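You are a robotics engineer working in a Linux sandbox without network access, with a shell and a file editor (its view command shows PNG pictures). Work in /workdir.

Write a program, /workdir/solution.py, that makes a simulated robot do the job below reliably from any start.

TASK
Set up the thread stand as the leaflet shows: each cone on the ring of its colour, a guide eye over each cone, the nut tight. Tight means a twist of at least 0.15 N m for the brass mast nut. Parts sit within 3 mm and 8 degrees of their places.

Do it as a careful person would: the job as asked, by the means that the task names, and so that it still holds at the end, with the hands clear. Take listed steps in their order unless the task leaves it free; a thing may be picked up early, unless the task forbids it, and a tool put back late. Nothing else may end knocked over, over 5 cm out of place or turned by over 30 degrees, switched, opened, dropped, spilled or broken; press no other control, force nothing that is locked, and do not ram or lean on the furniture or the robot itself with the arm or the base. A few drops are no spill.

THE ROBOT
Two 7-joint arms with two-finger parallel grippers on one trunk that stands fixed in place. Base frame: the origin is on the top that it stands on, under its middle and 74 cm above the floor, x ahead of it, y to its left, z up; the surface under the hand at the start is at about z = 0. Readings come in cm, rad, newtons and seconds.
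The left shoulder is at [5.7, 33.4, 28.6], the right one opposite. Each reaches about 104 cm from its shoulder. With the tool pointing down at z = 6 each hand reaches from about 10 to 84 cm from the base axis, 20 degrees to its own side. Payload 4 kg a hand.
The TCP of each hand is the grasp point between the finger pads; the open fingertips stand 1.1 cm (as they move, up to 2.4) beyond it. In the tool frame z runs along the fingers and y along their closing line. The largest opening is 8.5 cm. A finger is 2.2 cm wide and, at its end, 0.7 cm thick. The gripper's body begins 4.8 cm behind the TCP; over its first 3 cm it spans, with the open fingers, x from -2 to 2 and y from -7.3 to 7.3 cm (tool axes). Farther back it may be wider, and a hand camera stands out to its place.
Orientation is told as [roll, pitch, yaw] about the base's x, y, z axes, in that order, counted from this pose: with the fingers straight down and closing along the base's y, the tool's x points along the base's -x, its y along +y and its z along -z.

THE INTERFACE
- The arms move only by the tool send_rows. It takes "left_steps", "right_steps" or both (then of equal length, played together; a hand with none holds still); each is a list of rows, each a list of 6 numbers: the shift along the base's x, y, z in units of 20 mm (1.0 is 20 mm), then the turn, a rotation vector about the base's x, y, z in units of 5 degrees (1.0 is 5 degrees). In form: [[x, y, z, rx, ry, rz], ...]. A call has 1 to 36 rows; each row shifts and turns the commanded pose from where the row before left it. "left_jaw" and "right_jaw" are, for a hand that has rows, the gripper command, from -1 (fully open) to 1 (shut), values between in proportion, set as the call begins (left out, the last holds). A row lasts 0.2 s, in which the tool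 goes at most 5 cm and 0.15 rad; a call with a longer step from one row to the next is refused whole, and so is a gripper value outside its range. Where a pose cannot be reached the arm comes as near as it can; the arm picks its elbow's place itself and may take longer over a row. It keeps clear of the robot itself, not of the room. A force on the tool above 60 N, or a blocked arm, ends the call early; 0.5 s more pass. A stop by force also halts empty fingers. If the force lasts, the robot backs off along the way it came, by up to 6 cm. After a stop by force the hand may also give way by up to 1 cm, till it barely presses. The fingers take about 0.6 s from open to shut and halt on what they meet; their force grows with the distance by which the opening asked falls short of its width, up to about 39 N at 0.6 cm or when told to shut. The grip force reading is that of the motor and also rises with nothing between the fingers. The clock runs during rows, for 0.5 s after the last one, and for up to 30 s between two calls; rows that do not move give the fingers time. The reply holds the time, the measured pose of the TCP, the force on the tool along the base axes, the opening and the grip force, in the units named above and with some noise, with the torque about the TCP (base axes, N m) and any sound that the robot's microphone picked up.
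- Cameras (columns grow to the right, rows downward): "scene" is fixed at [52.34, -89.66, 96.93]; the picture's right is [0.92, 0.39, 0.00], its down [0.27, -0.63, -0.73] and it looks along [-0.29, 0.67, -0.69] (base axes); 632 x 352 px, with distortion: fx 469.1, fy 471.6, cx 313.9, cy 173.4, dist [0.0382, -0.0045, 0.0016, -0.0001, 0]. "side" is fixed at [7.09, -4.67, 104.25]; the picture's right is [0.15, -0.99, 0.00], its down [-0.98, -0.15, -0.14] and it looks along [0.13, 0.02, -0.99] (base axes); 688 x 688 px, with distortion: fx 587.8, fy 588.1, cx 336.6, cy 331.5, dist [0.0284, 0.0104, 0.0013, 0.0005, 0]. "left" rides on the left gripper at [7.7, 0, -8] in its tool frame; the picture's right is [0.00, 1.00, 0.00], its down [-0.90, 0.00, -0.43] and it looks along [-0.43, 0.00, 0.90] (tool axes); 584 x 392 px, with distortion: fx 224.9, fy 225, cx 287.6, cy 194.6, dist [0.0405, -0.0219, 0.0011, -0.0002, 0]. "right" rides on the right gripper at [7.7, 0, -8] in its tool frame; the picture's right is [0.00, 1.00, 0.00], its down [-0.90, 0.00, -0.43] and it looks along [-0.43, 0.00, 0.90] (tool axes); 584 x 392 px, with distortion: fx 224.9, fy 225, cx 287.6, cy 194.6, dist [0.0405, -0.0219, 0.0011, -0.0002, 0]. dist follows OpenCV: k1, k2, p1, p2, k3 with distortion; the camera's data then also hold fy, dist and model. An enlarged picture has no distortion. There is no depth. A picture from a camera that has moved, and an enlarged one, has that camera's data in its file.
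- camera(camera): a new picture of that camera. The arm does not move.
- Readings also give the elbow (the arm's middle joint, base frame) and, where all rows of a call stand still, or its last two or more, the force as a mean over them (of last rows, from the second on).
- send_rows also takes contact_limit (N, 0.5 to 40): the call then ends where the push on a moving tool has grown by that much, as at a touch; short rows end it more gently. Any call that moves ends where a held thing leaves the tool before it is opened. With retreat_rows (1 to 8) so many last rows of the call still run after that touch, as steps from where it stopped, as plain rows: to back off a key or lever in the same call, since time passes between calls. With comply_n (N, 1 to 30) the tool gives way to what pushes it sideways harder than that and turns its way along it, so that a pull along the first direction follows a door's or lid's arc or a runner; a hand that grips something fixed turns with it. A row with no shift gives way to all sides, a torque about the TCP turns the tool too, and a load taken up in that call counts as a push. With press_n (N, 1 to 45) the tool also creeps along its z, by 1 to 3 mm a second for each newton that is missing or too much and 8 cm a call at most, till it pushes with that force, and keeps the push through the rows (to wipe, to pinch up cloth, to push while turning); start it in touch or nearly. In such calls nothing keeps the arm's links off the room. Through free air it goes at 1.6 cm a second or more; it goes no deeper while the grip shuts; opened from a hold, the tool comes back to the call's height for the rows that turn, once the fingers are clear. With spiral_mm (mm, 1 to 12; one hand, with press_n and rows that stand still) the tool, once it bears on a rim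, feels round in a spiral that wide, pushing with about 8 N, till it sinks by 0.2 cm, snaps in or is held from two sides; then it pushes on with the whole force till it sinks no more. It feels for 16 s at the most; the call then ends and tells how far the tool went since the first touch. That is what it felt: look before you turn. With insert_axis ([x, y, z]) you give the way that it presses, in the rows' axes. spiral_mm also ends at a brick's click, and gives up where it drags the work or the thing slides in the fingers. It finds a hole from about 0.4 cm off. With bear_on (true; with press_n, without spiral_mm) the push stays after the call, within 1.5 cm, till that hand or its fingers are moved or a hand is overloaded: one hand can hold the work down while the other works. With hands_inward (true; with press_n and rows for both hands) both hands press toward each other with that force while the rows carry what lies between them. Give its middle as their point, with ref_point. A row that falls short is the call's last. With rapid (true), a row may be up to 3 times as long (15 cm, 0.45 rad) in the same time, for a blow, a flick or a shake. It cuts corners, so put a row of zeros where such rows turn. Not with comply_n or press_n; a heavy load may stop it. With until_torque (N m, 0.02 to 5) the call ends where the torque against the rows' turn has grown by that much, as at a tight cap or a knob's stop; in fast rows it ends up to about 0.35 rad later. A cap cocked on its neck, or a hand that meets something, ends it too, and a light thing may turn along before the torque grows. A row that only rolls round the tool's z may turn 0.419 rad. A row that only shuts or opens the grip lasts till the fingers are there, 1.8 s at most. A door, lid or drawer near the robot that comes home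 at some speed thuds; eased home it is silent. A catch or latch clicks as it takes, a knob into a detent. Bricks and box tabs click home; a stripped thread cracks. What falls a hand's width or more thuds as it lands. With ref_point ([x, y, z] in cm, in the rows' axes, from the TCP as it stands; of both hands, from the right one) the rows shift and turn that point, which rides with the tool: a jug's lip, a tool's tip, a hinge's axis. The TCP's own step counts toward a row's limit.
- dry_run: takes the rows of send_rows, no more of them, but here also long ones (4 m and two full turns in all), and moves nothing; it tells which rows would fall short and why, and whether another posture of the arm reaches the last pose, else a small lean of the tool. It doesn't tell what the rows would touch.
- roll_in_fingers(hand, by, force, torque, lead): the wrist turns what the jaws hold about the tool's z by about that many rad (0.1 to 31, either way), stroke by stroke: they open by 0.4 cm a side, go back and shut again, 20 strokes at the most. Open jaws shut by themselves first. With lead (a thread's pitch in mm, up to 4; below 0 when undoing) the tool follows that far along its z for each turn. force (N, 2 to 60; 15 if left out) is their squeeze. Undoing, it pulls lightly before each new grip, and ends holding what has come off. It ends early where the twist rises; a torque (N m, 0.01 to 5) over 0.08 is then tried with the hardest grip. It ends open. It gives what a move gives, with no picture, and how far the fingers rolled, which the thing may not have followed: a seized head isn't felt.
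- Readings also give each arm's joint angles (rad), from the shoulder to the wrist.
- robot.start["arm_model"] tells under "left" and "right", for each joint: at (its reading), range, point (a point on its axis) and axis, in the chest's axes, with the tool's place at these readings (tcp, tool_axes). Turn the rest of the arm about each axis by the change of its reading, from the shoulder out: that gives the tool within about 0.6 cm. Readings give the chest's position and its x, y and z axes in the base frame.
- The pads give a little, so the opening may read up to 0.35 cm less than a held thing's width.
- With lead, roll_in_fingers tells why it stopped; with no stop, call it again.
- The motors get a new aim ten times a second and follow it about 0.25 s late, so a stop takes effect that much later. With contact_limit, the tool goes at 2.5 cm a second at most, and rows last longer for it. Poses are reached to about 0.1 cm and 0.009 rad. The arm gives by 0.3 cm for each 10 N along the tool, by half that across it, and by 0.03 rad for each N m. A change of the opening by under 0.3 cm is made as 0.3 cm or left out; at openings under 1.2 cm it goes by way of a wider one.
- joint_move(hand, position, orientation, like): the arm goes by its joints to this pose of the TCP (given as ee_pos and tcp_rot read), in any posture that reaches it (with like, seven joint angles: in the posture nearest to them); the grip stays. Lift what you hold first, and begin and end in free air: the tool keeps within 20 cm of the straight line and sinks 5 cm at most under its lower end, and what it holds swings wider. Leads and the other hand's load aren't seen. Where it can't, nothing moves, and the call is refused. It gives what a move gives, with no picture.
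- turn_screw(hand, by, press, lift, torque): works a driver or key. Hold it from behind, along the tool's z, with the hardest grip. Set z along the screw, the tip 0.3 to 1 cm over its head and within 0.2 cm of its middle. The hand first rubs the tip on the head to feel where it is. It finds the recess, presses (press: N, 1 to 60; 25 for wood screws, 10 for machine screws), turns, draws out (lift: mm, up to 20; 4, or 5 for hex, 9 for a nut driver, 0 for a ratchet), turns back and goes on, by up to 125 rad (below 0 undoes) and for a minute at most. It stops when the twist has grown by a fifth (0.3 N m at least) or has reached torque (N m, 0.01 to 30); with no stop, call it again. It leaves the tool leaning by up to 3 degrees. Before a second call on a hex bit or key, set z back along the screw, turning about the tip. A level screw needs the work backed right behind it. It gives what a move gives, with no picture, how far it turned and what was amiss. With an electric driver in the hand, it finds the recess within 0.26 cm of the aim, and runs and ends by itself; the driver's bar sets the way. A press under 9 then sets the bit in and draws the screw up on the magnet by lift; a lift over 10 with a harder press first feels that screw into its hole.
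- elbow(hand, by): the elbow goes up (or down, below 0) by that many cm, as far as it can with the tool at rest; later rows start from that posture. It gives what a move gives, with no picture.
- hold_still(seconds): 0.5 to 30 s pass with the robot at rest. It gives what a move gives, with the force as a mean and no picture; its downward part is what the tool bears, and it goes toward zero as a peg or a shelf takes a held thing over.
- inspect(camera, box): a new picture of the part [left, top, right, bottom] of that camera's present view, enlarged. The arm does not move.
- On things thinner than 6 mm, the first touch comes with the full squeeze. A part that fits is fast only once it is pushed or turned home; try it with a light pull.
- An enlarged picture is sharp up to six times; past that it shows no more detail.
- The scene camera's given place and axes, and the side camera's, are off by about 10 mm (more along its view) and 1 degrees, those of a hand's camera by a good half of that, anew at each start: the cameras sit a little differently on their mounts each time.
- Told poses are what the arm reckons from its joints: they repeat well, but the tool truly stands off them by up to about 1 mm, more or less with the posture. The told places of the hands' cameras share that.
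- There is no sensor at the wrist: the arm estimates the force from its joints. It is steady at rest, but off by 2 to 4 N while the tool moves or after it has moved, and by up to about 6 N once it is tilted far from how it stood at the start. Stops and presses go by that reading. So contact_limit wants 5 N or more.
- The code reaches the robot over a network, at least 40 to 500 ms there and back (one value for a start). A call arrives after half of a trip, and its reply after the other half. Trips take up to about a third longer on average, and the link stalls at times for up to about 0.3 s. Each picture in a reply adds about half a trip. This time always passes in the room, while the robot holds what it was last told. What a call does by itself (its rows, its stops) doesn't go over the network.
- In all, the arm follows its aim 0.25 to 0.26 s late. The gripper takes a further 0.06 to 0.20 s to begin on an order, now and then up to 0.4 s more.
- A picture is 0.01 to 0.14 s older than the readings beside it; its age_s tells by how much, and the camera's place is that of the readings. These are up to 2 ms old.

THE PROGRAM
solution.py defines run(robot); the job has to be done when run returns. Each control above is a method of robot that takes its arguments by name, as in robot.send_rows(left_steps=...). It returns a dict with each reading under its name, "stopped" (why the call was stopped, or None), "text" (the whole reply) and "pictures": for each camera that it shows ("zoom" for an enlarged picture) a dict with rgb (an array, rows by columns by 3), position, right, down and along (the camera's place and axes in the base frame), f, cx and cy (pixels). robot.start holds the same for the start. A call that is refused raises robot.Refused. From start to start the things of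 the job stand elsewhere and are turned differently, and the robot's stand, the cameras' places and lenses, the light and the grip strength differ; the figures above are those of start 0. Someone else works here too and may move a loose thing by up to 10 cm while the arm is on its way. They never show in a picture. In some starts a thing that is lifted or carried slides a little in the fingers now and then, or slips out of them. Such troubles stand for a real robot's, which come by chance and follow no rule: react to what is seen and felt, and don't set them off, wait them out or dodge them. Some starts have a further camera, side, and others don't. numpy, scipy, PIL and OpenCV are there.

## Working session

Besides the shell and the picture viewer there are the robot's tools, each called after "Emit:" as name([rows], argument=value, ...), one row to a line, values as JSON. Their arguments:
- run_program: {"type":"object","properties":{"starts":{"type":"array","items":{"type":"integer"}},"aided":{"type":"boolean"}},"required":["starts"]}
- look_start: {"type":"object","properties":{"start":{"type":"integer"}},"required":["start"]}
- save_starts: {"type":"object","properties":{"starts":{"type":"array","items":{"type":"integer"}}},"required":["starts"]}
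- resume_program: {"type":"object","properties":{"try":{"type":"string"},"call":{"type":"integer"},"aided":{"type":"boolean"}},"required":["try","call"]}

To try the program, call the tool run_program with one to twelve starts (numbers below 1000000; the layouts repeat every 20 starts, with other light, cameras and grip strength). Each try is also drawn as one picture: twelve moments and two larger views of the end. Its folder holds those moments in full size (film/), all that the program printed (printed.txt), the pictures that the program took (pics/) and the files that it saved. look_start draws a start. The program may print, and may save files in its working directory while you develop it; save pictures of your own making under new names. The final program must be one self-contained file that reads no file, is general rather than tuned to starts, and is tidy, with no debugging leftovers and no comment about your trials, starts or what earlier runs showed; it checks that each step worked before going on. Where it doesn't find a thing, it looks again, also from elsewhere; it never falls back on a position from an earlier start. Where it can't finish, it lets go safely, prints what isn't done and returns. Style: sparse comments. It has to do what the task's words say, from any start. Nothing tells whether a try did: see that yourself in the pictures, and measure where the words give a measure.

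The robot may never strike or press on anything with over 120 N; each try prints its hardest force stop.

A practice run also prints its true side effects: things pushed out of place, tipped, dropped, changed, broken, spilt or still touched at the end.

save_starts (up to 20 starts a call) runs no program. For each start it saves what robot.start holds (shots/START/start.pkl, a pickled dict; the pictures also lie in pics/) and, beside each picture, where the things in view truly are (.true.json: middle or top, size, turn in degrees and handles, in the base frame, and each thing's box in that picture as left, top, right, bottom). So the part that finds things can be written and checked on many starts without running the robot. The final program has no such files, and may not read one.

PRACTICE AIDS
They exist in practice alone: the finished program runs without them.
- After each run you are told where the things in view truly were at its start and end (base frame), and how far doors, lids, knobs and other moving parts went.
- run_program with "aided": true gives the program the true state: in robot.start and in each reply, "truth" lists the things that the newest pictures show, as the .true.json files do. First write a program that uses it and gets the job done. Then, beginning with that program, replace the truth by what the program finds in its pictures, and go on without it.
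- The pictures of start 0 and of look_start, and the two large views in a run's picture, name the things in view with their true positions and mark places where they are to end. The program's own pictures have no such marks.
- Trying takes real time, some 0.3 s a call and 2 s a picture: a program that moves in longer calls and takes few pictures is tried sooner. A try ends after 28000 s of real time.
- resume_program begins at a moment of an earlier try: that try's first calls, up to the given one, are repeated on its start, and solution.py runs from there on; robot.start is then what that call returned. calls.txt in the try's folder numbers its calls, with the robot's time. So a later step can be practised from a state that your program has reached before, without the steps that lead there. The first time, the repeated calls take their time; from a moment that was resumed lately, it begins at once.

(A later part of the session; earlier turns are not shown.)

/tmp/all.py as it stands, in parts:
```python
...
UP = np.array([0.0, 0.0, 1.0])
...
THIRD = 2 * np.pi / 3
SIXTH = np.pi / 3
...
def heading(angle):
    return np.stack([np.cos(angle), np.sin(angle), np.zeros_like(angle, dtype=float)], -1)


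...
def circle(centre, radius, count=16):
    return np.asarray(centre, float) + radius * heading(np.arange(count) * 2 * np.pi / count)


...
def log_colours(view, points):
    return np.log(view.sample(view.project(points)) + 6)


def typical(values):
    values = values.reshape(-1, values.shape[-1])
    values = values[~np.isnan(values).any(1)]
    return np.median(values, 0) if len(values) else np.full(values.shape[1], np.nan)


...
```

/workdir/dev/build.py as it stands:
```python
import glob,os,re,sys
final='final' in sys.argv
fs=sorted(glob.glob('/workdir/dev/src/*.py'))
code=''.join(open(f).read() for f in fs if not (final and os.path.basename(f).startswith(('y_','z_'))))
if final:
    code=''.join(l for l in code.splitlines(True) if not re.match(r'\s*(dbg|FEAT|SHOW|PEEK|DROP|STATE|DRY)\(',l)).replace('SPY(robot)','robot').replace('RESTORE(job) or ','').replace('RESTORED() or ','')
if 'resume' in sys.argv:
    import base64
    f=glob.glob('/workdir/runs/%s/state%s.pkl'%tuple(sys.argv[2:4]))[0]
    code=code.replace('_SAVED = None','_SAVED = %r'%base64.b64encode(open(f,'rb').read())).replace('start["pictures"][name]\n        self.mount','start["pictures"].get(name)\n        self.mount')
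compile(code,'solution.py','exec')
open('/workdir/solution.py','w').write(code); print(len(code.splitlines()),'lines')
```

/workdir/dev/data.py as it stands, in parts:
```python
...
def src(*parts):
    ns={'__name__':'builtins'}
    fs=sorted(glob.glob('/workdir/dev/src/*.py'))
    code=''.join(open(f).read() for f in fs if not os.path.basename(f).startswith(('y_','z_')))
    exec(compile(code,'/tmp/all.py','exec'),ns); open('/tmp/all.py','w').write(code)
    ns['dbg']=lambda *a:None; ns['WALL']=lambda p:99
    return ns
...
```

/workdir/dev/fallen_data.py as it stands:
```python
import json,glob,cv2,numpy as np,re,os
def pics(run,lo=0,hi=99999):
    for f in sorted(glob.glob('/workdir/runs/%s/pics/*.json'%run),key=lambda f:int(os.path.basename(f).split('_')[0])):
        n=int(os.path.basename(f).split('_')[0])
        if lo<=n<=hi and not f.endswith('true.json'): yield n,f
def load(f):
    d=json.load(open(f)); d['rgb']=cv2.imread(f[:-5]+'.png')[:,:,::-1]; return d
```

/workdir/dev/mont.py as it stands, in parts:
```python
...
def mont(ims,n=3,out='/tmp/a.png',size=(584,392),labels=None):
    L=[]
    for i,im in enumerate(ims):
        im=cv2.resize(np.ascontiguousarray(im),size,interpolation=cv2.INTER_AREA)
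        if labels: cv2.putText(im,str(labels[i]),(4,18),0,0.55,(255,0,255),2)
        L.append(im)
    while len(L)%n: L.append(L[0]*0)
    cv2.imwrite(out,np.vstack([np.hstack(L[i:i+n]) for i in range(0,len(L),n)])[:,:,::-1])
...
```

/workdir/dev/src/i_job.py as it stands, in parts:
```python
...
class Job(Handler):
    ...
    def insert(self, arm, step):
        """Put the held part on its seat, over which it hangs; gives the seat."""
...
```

Emit:
run_program(starts=[1,2,3,7,8,10,11,17], aided=true)

```text
start 1: the program ran to its end; ended at 532 s after 316 calls; force stops 0; side effects: none; picture: runs/022_start1/film.png
truly, at the start (base frame, cm): thread stand base middle [24.6, -7.2, 2.7], turned 178.0 degrees; felt washer middle [30.4, 33.2, 0.4], turned 25.0 degrees; cone holder middle [29.8, 9.7, 1.7], turned 60.0 degrees; felt washer middle [20.8, 14.0, 0.4], turned 162.0 degrees; cone holder middle [18.9, -33.7, 1.7], turned -75.0 degrees; felt washer middle [50.8, 23.0, 0.4], turned -42.0 degrees; cone holder middle [26.9, -28.7, 1.7], turned -154.0 degrees; blue thread cone middle [39.8, 20.4, 5.0], turned -73.0 degrees; red thread cone middle [47.2, -16.1, 5.0], turned -124.0 degrees; yellow thread cone middle [46.2, 4.3, 5.0], turned 50.0 degrees; stand mast middle [39.3, -5.4, 10.1], turned -93.0 degrees; thread guide middle [38.2, -29.9, 0.8], turned -65.0 degrees; brass mast nut middle [15.2, 6.5, 0.7], turned 64.0 degrees; green thread cone middle [48.0, -27.0, 5.0], turned 90.0 degrees; mast block middle [39.3, -5.4, 1.8], turned -93.0 degrees; leaflet middle [63.8, -7.1, 13.3], turned -91.0 degrees
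truly, at the end (base frame, cm): thread stand base middle [24.6, -7.2, 2.7], turned 178.0 degrees; felt washer middle [21.6, 3.1, 1.3], turned -38.0 degrees; cone holder middle [27.7, 29.5, 1.7], turned 89.0 degrees; felt washer middle [29.4, -4.6, 1.8], turned 115.0 degrees; cone holder middle [27.3, -29.8, 1.7], turned -73.0 degrees; felt washer middle [27.3, -8.9, 3.3], turned -96.0 degrees; cone holder middle [24.5, 7.1, 1.8], turned -18.0 degrees; blue thread cone middle [40.7, 0.4, 2.4], turned 71.0 degrees; red thread cone middle [52.2, -15.2, 4.7], turned -111.0 degrees; yellow thread cone middle [46.9, 28.1, 2.4], turned -53.0 degrees; stand mast middle [39.3, -5.5, 10.1], turned -93.0 degrees; thread guide middle [38.2, -29.9, 0.8], turned -65.0 degrees; brass mast nut middle [15.2, 6.5, 0.7], turned 64.0 degrees; mast block middle [39.3, -5.5, 1.8], turned -93.0 degrees; leaflet middle [63.8, -7.1, 13.3], turned -91.0 degrees; chest section middle [27.8, -59.5, 1.2], turned -79.0 degrees

start 2: the program ran to its end; ended at 379 s after 241 calls; force stops 0; side effects: none; picture: runs/022_start2/film.png
truly, at the start (base frame, cm): thread stand base middle [30.1, 5.0, 2.7], turned -88.0 degrees; felt washer middle [45.7, 35.7, 0.4], turned 75.0 degrees; cone holder middle [13.7, -15.2, 1.7], turned 23.0 degrees; felt washer middle [29.2, 38.3, 0.4], turned -8.0 degrees; cone holder middle [35.1, -9.8, 1.7], turned -175.0 degrees; felt washer middle [21.3, 23.5, 0.4], turned 7.0 degrees; cone holder middle [24.6, -11.9, 1.7], turned -143.0 degrees; blue thread cone middle [42.4, 24.8, 5.0], turned 100.0 degrees; red thread cone middle [46.8, -3.8, 5.0], turned -113.0 degrees; yellow thread cone middle [46.8, 16.0, 5.0], turned 92.0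 degrees; stand mast middle [46.8, 7.0, 10.1], turned -67.0 degrees; thread guide middle [34.1, -23.2, 0.8], turned 146.0 degrees; brass mast nut middle [13.9, 14.7, 0.7], turned 135.0 degrees; green thread cone middle [48.0, -17.0, 5.0], turned 90.0 degrees; mast block middle [46.8, 7.0, 1.8], turned -67.0 degrees; leaflet middle [63.9, 18.3, 13.3], turned -89.0 degrees
truly, at the end (base frame, cm): thread stand base middle [30.1, 5.0, 2.7], turned -88.0 degrees; felt washer middle [35.5, 5.2, 1.8], turned 17.0 degrees; cone holder middle [11.8, -18.0, 1.8], turned -52.0 degrees; felt washer middle [37.0, 12.1, 1.6], turned -29.0 degrees; cone holder middle [42.6, -14.7, 1.8], turned -66.0 degrees; felt washer middle [36.7, 3.5, 3.7], turned 7.0 degrees; cone holder middle [23.4, -18.7, 1.7], turned -143.0 degrees; blue thread cone middle [24.4, 5.6, 6.4], turned 78.0 degrees; red thread cone middle [42.5, -3.2, 2.4], turned -129.0 degrees; yellow thread cone middle [46.1, 16.3, 5.0], turned 71.0 degrees; stand mast middle [46.8, 7.0, 10.1], turned -67.0 degrees; thread guide middle [34.1, -23.2, 0.8], turned 146.0 degrees; brass mast nut middle [13.9, 14.7, 0.7], turned 135.0 degrees; mast block middle [46.8, 7.0, 1.8], turned -67.0 degrees; leaflet middle [63.9, 18.3, 13.3], turned -89.0 degrees; green thread cone middle [48.0, -17.0, 5.0], turned 90.0 degrees

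start 3: the program ran to its end; ended at 420 s after 350 calls; force stops 0; side effects: none; picture: runs/022_start3/film.png
truly, at the start (base frame, cm): thread stand base middle [24.2, 6.2, 2.7], turned -89.0 degrees; felt washer middle [17.5, 28.3, 0.4], turned 29.0 degrees; cone holder middle [13.4, -17.7, 1.7], turned -90.0 degrees; felt washer middle [28.1, 25.5, 0.4], turned -20.0 degrees; cone holder middle [33.7, -8.4, 1.7], turned 156.0 degrees; felt washer middle [28.9, 39.4, 0.4], turned 19.0 degrees; cone holder middle [13.4, -10.1, 1.7], turned -97.0 degrees; blue thread cone middle [40.4, 30.2, 5.0], turned -41.0 degrees; red thread cone middle [25.0, -10.4, 5.0], turned -82.0 degrees; yellow thread cone middle [40.0, 17.7, 5.0], turned 13.0 degrees; stand mast middle [42.2, 5.6, 10.1], turned -87.0 degrees; thread guide middle [31.5, -22.7, 0.8], turned -55.0 degrees; brass mast nut middle [5.8, 12.8, 0.7], turned -68.0 degrees; mast block middle [42.2, 5.6, 1.8], turned -87.0 degrees; leaflet middle [58.2, 6.8, 13.3], turned -91.0 degrees; green thread cone middle [43.0, -17.0, 5.0], turned 90.0 degrees
truly, at the end (base frame, cm): thread stand base middle [24.2, 6.2, 2.7], turned -89.0 degrees; felt washer middle [17.4, 28.4, 0.4], turned 30.0 degrees; cone holder middle [12.7, -15.1, 1.7], turned -83.0 degrees; felt washer middle [13.8, 6.8, 1.4], turned 9.0 degrees; cone holder middle [20.8, 7.8, 3.1], turned -175.0 degrees; felt washer middle [29.6, 6.3, 1.8], turned -40.0 degrees; cone holder middle [30.0, -14.7, 1.8], turned 121.0 degrees; blue thread cone middle [26.2, 33.6, 2.4], turned 174.0 degrees; red thread cone middle [29.3, -4.1, 2.5], turned -48.0 degrees; yellow thread cone middle [39.1, 22.8, 2.4], turned -176.0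 degrees; stand mast middle [42.2, 5.6, 10.1], turned -87.0 degrees; thread guide middle [31.5, -22.7, 0.8], turned -55.0 degrees; brass mast nut middle [5.8, 12.8, 0.7], turned -68.0 degrees; form plate middle [21.5, -62.5, 1.3], turned -84.0 degrees; chest section middle [22.8, -49.5, 1.2], turned -79.0 degrees; belly section middle [31.1, -62.0, 1.2], turned -95.0 degrees
Trying again: the washer is not where it was.
Trying again: the washer slipped out of the fingers.

start 7: the program ran to its end; ended at 517 s after 329 calls; force stops 0; side effects: none; picture: runs/022_start7/film.png
truly, at the start (base frame, cm): thread stand base middle [27.4, -10.3, 2.7], turned -89.0 degrees; felt washer middle [45.2, 11.7, 0.4], turned 10.0 degrees; cone holder middle [8.9, -42.8, 1.7], turned 31.0 degrees; felt washer middle [25.8, 13.7, 0.4], turned -11.0 degrees; cone holder middle [7.8, -17.7, 1.7], turned -112.0 degrees; felt washer middle [37.0, 10.6, 0.4], turned -106.0 degrees; cone holder middle [20.3, -35.4, 1.7], turned 133.0 degrees; blue thread cone middle [36.8, 18.8, 5.0], turned 101.0 degrees; red thread cone middle [45.6, -45.6, 5.0], turned 154.0 degrees; yellow thread cone middle [47.6, -1.3, 5.0], turned -45.0 degrees; stand mast middle [45.9, -12.2, 10.1], turned -65.0 degrees; thread guide middle [33.6, -35.4, 0.8], turned -22.0 degrees; brass mast nut middle [32.4, 3.3, 0.7], turned 36.0 degrees; green thread cone middle [48.0, -32.0, 5.0], turned 90.0 degrees; leaflet middle [63.3, -11.0, 13.3], turned -91.0 degrees; mast block middle [45.9, -12.2, 1.8], turned -65.0 degrees
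truly, at the end (base frame, cm): thread stand base middle [27.4, -10.3, 2.7], turned -89.0 degrees; felt washer middle [41.1, -11.0, 1.1], turned 118.0 degrees; cone holder middle [18.2, -33.4, 1.7], turned 74.0 degrees; felt washer middle [32.8, -10.2, 1.8], turned -61.0 degrees; cone holder middle [0.9, -22.9, 1.7], turned 20.0 degrees; felt washer middle [31.0, -5.2, 1.8], turned -115.0 degrees; cone holder middle [33.4, -29.7, 1.7], turned -179.0 degrees; blue thread cone middle [36.1, 6.8, 2.4], turned -135.0 degrees; red thread cone middle [25.5, -29.4, 2.4], turned -98.0 degrees; yellow thread cone middle [48.6, 6.8, 2.4], turned 151.0 degrees; stand mast middle [45.9, -12.2, 10.1], turned -65.0 degrees; thread guide middle [33.6, -35.4, 0.8], turned -22.0 degrees; brass mast nut middle [32.4, 3.3, 0.7], turned 36.0 degrees; mast block middle [45.9, -12.2, 1.8], turned -65.0 degrees; leaflet middle [63.3, -11.0, 13.3], turned -91.0 degrees; green thread cone middle [48.0, -32.0, 5.0], turned 90.0 degrees

start 8: the program ran to its end; ended at 356 s after 280 calls; force stops 0; side effects: none; picture: runs/022_start8/film.png
truly, at the start (base frame, cm): thread stand base middle [31.2, -7.1, 2.7], turned -88.0 degrees; felt washer middle [15.3, 26.4, 0.4], turned 14.0 degrees; cone holder middle [24.0, -23.2, 1.7], turned 74.0 degrees; felt washer middle [10.0, 7.6, 0.4], turned -100.0 degrees; cone holder middle [24.5, -32.8, 1.7], turned 94.0 degrees; felt washer middle [28.9, 20.0, 0.4], turned -147.0 degrees; cone holder middle [16.5, -9.7, 1.7], turned 24.0 degrees; blue thread cone middle [47.0, 8.1, 5.0], turned 125.0 degrees; red thread cone middle [14.3, -21.9, 5.0], turned -7.0 degrees; yellow thread cone middle [50.1, 21.7, 5.0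], turned -79.0 degrees; stand mast middle [46.7, -10.2, 10.1], turned -88.0 degrees; thread guide middle [34.9, -28.3, 0.8], turned 27.0 degrees; brass mast nut middle [25.6, 9.1, 0.7], turned -44.0 degrees; green thread cone middle [48.0, -27.0, 5.0], turned 90.0 degrees; leaflet middle [63.1, -8.9, 13.3], turned -92.0 degrees; mast block middle [46.7, -10.1, 1.8], turned -88.0 degrees
truly, at the end (base frame, cm): thread stand base middle [31.2, -7.1, 2.7], turned -88.0 degrees; felt washer middle [31.8, -4.5, 3.5], turned 54.0 degrees; cone holder middle [30.5, -13.4, 3.2], turned 44.0 degrees; felt washer middle [33.0, -17.4, 1.4], turned -150.0 degrees; cone holder middle [18.1, -25.7, 1.8], turned 113.0 degrees; felt washer middle [36.7, -6.9, 1.8], turned -175.0 degrees; cone holder middle [15.9, -30.4, 1.8], turned -52.0 degrees; blue thread cone middle [44.3, 13.5, 5.0], turned 126.0 degrees; red thread cone middle [16.4, -16.0, 2.4], turned 62.0 degrees; yellow thread cone middle [32.8, 15.2, 2.4], turned 98.0 degrees; stand mast middle [46.7, -10.2, 10.1], turned -88.0 degrees; thread guide middle [34.9, -28.3, 0.8], turned 27.0 degrees; brass mast nut middle [25.6, 9.1, 0.7], turned -44.0 degrees; mast block middle [46.7, -10.1, 1.8], turned -88.0 degrees; chest section middle [27.8, -59.5, 1.2], turned -79.0 degrees; form plate middle [26.5, -72.5, 1.3], turned -84.0 degrees

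start 10: the program ran to its end; ended at 394 s after 311 calls; force stops 0; side effects: none; picture: runs/022_start10/film.png
truly, at the start (base frame, cm): thread stand base middle [20.2, -6.0, 2.7], turned 10.0 degrees; felt washer middle [32.0, 15.3, 0.4], turned -41.0 degrees; cone holder middle [36.8, -27.0, 1.7], turned 100.0 degrees; felt washer middle [35.0, 28.2, 0.4], turned -24.0 degrees; cone holder middle [23.8, -30.1, 1.7], turned -9.0 degrees; felt washer middle [11.5, 10.3, 0.4], turned -97.0 degrees; cone holder middle [17.3, -26.7, 1.7], turned 93.0 degrees; blue thread cone middle [40.9, 18.5, 5.0], turned 93.0 degrees; red thread cone middle [38.2, -11.6, 5.0], turned 48.0 degrees; yellow thread cone middle [47.8, 8.2, 5.0], turned -97.0 degrees; stand mast middle [47.6, -9.5, 10.1], turned -101.0 degrees; thread guide middle [33.2, -42.6, 0.8], turned -72.0 degrees; brass mast nut middle [46.1, -0.2, 0.7], turned 61.0 degrees; green thread cone middle [48.0, -27.0, 5.0], turned 90.0 degrees; mast block middle [47.6, -9.5, 1.8], turned -101.0 degrees; leaflet middle [63.2, -3.5, 13.3], turned -90.0 degrees
truly, at the end (base frame, cm): thread stand base middle [20.2, -6.0, 2.7], turned 10.0 degrees; felt washer middle [29.0, -0.7, 1.5], turned -68.0 degrees; cone holder middle [20.4, -24.3, 1.8], turned -86.0 degrees; felt washer middle [25.3, -7.8, 1.8], turned -57.0 degrees; cone holder middle [21.4, -1.6, 3.6], turned -72.0 degrees; felt washer middle [24.1, -4.4, 2.4], turned -119.0 degrees; cone holder middle [29.5, -37.9, 1.8], turned -132.0 degrees; blue thread cone middle [20.1, -11.6, 6.4], turned 99.0 degrees; red thread cone middle [37.8, -23.1, 2.4], turned -49.0 degrees; yellow thread cone middle [46.5, 13.9, 2.4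], turned -157.0 degrees; stand mast middle [47.6, -9.5, 10.1], turned -101.0 degrees; thread guide middle [33.2, -42.6, 0.8], turned -72.0 degrees; brass mast nut middle [46.1, -0.2, 0.7], turned 61.0 degrees; leaflet middle [63.2, -3.5, 13.3], turned -90.0 degrees; mast block middle [47.6, -9.5, 1.8], turned -101.0 degrees; green thread cone middle [48.0, -27.0, 5.0], turned 90.0 degrees

start 11: the program ran to its end; ended at 542 s after 417 calls; force stops 0; side effects: none; picture: runs/022_start11/film.png
truly, at the start (base frame, cm): thread stand base middle [31.2, 6.0, 2.7], turned 5.0 degrees; felt washer middle [37.7, 31.8, 0.4], turned -174.0 degrees; cone holder middle [10.4, -19.4, 1.7], turned 9.0 degrees; felt washer middle [14.4, 23.1, 0.4], turned -2.0 degrees; cone holder middle [29.9, -8.8, 1.7], turned 155.0 degrees; felt washer middle [28.0, 22.3, 0.4], turned 96.0 degrees; cone holder middle [17.3, -1.0, 1.7], turned -177.0 degrees; blue thread cone middle [19.1, 33.7, 5.0], turned 94.0 degrees; red thread cone middle [32.0, -16.5, 5.0], turned -21.0 degrees; yellow thread cone middle [44.8, 22.2, 5.0], turned 113.0 degrees; stand mast middle [46.5, 6.7, 10.1], turned -96.0 degrees; thread guide middle [20.4, -29.2, 0.8], turned -177.0 degrees; brass mast nut middle [20.6, -19.5, 0.7], turned -179.0 degrees; green thread cone middle [48.0, -17.0, 5.0], turned 90.0 degrees; leaflet middle [62.5, 1.6, 13.3], turned -91.0 degrees; mast block middle [46.5, 6.7, 1.8], turned -96.0 degrees
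truly, at the end (base frame, cm): thread stand base middle [31.2, 6.0, 2.7], turned 5.0 degrees; felt washer middle [36.2, 3.7, 1.8], turned 147.0 degrees; cone holder middle [14.6, -21.6, 1.7], turned 5.0 degrees; felt washer middle [33.8, 4.4, 5.1], turned 64.0 degrees; cone holder middle [20.8, -7.5, 1.8], turned -67.0 degrees; felt washer middle [34.3, 10.5, 1.8], turned 59.0 degrees; cone holder middle [27.3, -1.9, 3.2], turned -97.0 degrees; blue thread cone middle [32.9, -6.6, 2.4], turned -79.0 degrees; red thread cone middle [25.1, -14.4, 2.4], turned 170.0 degrees; yellow thread cone middle [44.8, 22.2, 5.0], turned 113.0 degrees; stand mast middle [46.5, 6.7, 10.1], turned -96.0 degrees; thread guide middle [20.4, -29.2, 0.8], turned -177.0 degrees; brass mast nut middle [20.5, -19.5, 0.7], turned -179.0 degrees; green thread cone middle [48.0, -17.0, 5.0], turned 90.0 degrees; mast block middle [46.5, 6.7, 1.8], turned -96.0 degrees; leaflet middle [62.5, 1.6, 13.3], turned -91.0 degrees
Trying again: the washer slipped out of the fingers.

start 17: the program ran to its end; ended at 673 s after 395 calls; force stops 0; side effects: none; picture: runs/022_start17/film.png
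truly, at the start (base frame, cm): thread stand base middle [31.3, 9.7, 2.7], turned 89.0 degrees; felt washer middle [44.2, 31.0, 0.4], turned 89.0 degrees; cone holder middle [31.6, -9.4, 1.7], turned 6.0 degrees; felt washer middle [24.2, 39.1, 0.4], turned -175.0 degrees; cone holder middle [13.0, 5.9, 1.7], turned -129.0 degrees; felt washer middle [23.7, 24.5, 0.4], turned 10.0 degrees; cone holder middle [18.8, -33.1, 1.7], turned -97.0 degrees; blue thread cone middle [33.8, 25.0, 5.0], turned 133.0 degrees; red thread cone middle [38.9, -7.6, 5.0], turned 96.0 degrees; yellow thread cone middle [35.0, 35.9, 5.0], turned 152.0 degrees; stand mast middle [46.7, 10.0, 10.1], turned -70.0 degrees; thread guide middle [30.9, -24.2, 0.8], turned -73.0 degrees; brass mast nut middle [24.1, -13.9, 0.7], turned 8.0 degrees; green thread cone middle [48.0, -17.0, 5.0], turned 90.0 degrees; mast block middle [46.7, 10.0, 1.8], turned -70.0 degrees; leaflet middle [63.3, 1.4, 13.3], turned -92.0 degrees
truly, at the end (base frame, cm): thread stand base middle [31.3, 9.7, 2.7], turned 89.0 degrees; felt washer middle [34.1, 14.2, 1.8], turned 28.0 degrees; cone holder middle [13.3, 12.5, 1.7], turned -65.0 degrees; felt washer middle [36.6, 10.8, 2.3], turned -136.0 degrees; cone holder middle [-0.6, 6.4, 1.7], turned -78.0 degrees; felt washer middle [41.2, 13.3, 1.6], turned 5.0 degrees; cone holder middle [11.0, -3.0, 1.8], turned -39.0 degrees; blue thread cone middle [39.0, 21.8, 2.4], turned 154.0 degrees; red thread cone middle [25.2, 0.1, 3.3], turned -164.0 degrees; yellow thread cone middle [41.7, 32.7, 2.4], turned 5.0 degrees; stand mast middle [46.7, 10.0, 10.1], turned -70.0 degrees; thread guide middle [30.9, -24.2, 0.8], turned -73.0 degrees; brass mast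 nut middle [24.1, -13.9, 0.7], turned 8.0 degrees; mast block middle [46.7, 10.0, 1.8], turned -70.0 degrees; light switch rocker middle [73.4, 55.0, 45.3], turned to 7.0 degrees (shut -7.0, open 7.0); form plate middle [26.5, -62.5, 1.3], turned -84.0 degrees
truly, parts that move: light switch rocker turns from -7 (shut) to 7 (open) degrees: 7 at the start, 7 to 7 on the way, 7 at the end
Trying again: the washer is not where it was.
```

```bash
cd /workdir; mv dev/src/z_exp.py dev/z_exp_drop.py; python3 dev/build.py; cat >> dev/fallen_data.py <<'E'
import pickle
def unpack(S,w):
    v=S['View'].__new__(S['View']); vars(v).update(w); v.rgb=cv2.imdecode(w['png'],1).astype(np.float32); return v
def cases(S,pat='022_*'):
    out=[]
    for f in sorted(glob.glob('/workdir/runs/%s/fallen.pkl'%pat)):
        for e in pickle.load(open(f,'rb')):
            e['run']=f.split('/')[-2][9:]; e['full']=unpack(S,e['full']); e['near']=[unpack(S,w) for w in e['near']]; out.append(e)
    return out
E
python3 - <<'E'
import sys; sys.path.insert(0,'dev')
from data import *; from fallen_data import *; from mont import mont
S=src(); C=cases(S); print(len(C)); print(C[0]['true'])
C=[c for c in C if c['near']]
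sel=[(i,c) for i,c in enumerate(C) if c['kind']!='cone' and (c['true']['tilt']>3 or c['true']['centre'][2]>1.75)]
print(len(sel))
mont([c['near'][0].rgb.astype(np.uint8)[:,96:488] for i,c in sel],labels=['%d t%d z%.1f'%(i,c['true']['tilt'],c['true']['centre'][2]) for i,c in sel],n=7,size=(260,260))
E
```

```text
1803 lines
55
{'name': 'felt washer', 'centre': [27.3, -8.9, 3.3], 'size': [5.4, 5.4, 0.8], 'yaw': -96.0, 'tilt': 36, 'foot_top_z': [0.8, 5.7]}
30
```

View /tmp/a.png

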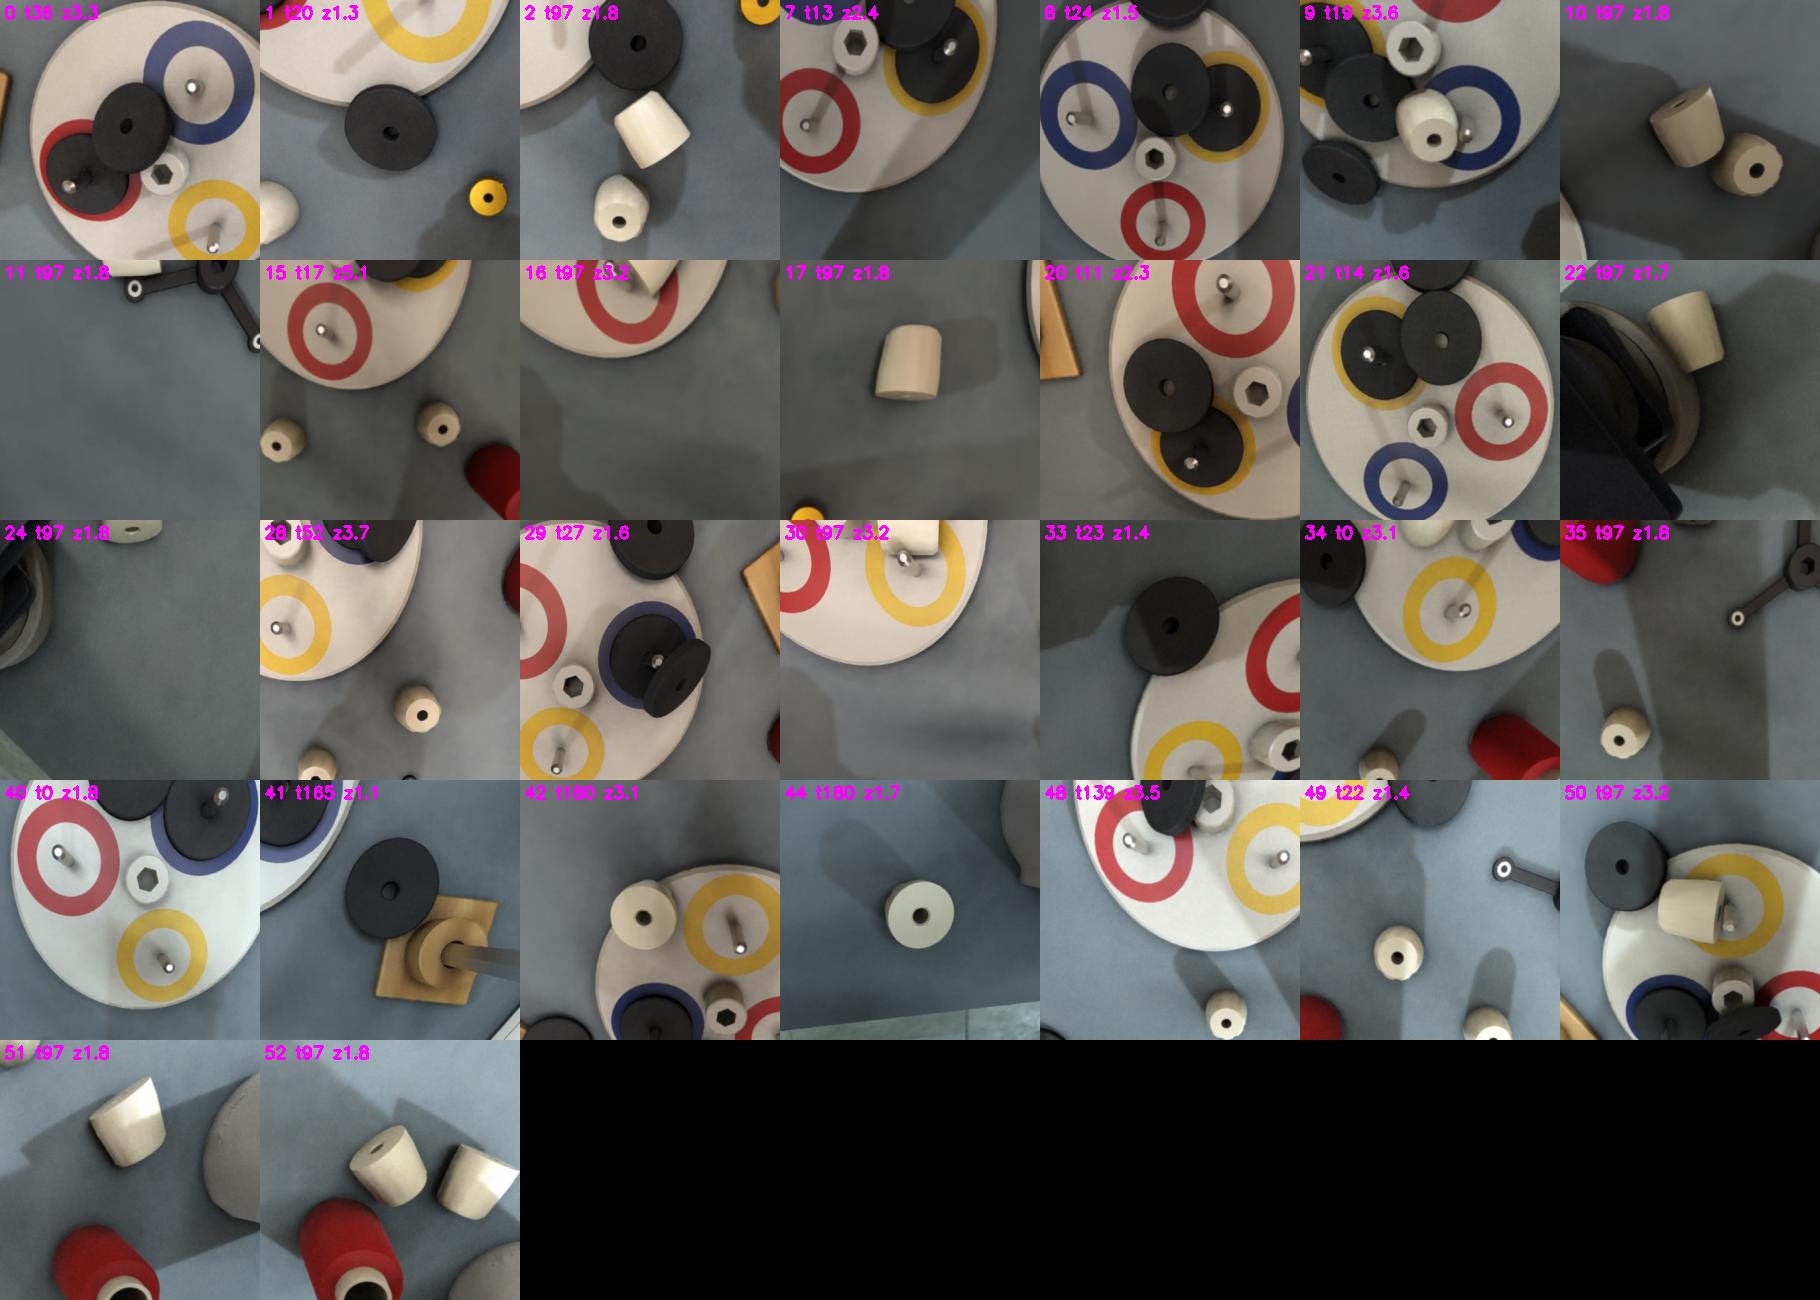

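```bash
cd /workdir; python3 - <<'E'
import sys; sys.path.insert(0,'dev')
from data import *; from fallen_data import *
S=src(); C=cases(S); globals().update({k:v for k,v in S.items() if not k.startswith('__')})
from collections import defaultdict
D=defaultdict(list)
for c in C:
    v=c['full']; g=typical(np.log(v.rgb[:220:4,::4]+6)); p=np.array(c['true']['centre'],float)
    pts=np.vstack([circle(p,r,12) for r in {'washer':(1.0,1.4),'holder':(0.7,1.1),'cone':(0.8,1.5)}[c['kind']]])
    D[c['colour'] or c['kind']].append(log_colours(v,pts)-g)
    b=c['things'][0]; D['base'].append(log_colours(v,circle(b['place']+1.4*UP,8.6,6)[1::2]@np.eye(3))-g) if 0 else None
    D['base'].append(log_colours(v,b['place']+1.4*UP+7.5*heading(b['yaw']+SIXTH+THIRD*np.arange(3)))-g)
    D['table'].append(log_colours(v,circle(b['place'],11,24))-g)
    for t in c['things']:
        if t['kind']=='block' and not t['colour']: D['block'].append(log_colours(v,circle(t['place']+0.8*UP,2.7,8))-g)
for k,x in D.items():
    x=np.vstack(x); x=x[~np.isnan(x).any(1)]
    f=np.c_[x.mean(1),x[:,0]-x[:,1],x[:,1]-x[:,2],x[:,0]-x[:,2]]
    print(k,len(x),' | '.join(n+' '+' '.join('%.2f'%q for q in np.quantile(f[:,i],[.03,.15,.5,.85,.97])) for i,n in enumerate(['L','r-g','g-b','r-b'])))
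E
```

```text
washer 336 L -1.33 -1.15 -0.96 -0.83 -0.67 | r-g 0.03 0.04 0.06 0.10 0.13 | g-b -0.01 0.01 0.03 0.07 0.09 | r-b 0.04 0.06 0.09 0.16 0.19
base 155 L -0.95 0.06 0.46 0.60 0.70 | r-g 0.04 0.06 0.08 0.10 0.12 | g-b 0.01 0.04 0.07 0.09 0.11 | r-b 0.07 0.10 0.14 0.18 0.23
table 1207 L -1.15 -0.33 -0.06 0.08 0.30 | r-g -0.05 -0.03 -0.01 0.02 0.12 | g-b -0.05 -0.03 -0.01 0.02 0.10 | r-b -0.09 -0.05 -0.02 0.03 0.24
block 324 L -0.56 -0.25 -0.05 0.13 0.23 | r-g 0.16 0.24 0.29 0.33 0.36 | g-b 0.14 0.36 0.45 0.52 0.57 | r-b 0.30 0.61 0.74 0.85 0.93
holder 456 L -0.19 0.18 0.44 0.61 0.68 | r-g 0.07 0.09 0.11 0.15 0.17 | g-b 0.08 0.11 0.14 0.20 0.23 | r-b 0.17 0.20 0.25 0.35 0.40
yellow 125 L -0.19 -0.02 0.11 0.22 0.40 | r-g 0.21 0.22 0.25 0.29 0.32 | g-b 1.07 1.12 1.26 1.41 1.50 | r-b 1.31 1.35 1.50 1.71 1.80
red 192 L -0.94 -0.77 -0.59 -0.42 -0.32 | r-g 1.12 1.19 1.39 1.54 1.63 | g-b -0.05 -0.03 -0.01 0.01 0.03 | r-b 1.11 1.17 1.37 1.54 1.64
blue 168 L -1.27 -0.99 -0.73 -0.34 0.14 | r-g -0.23 -0.19 -0.15 -0.06 0.15 | g-b -0.66 -0.62 -0.56 -0.46 0.17 | r-b -0.87 -0.80 -0.71 -0.55 0.32
```

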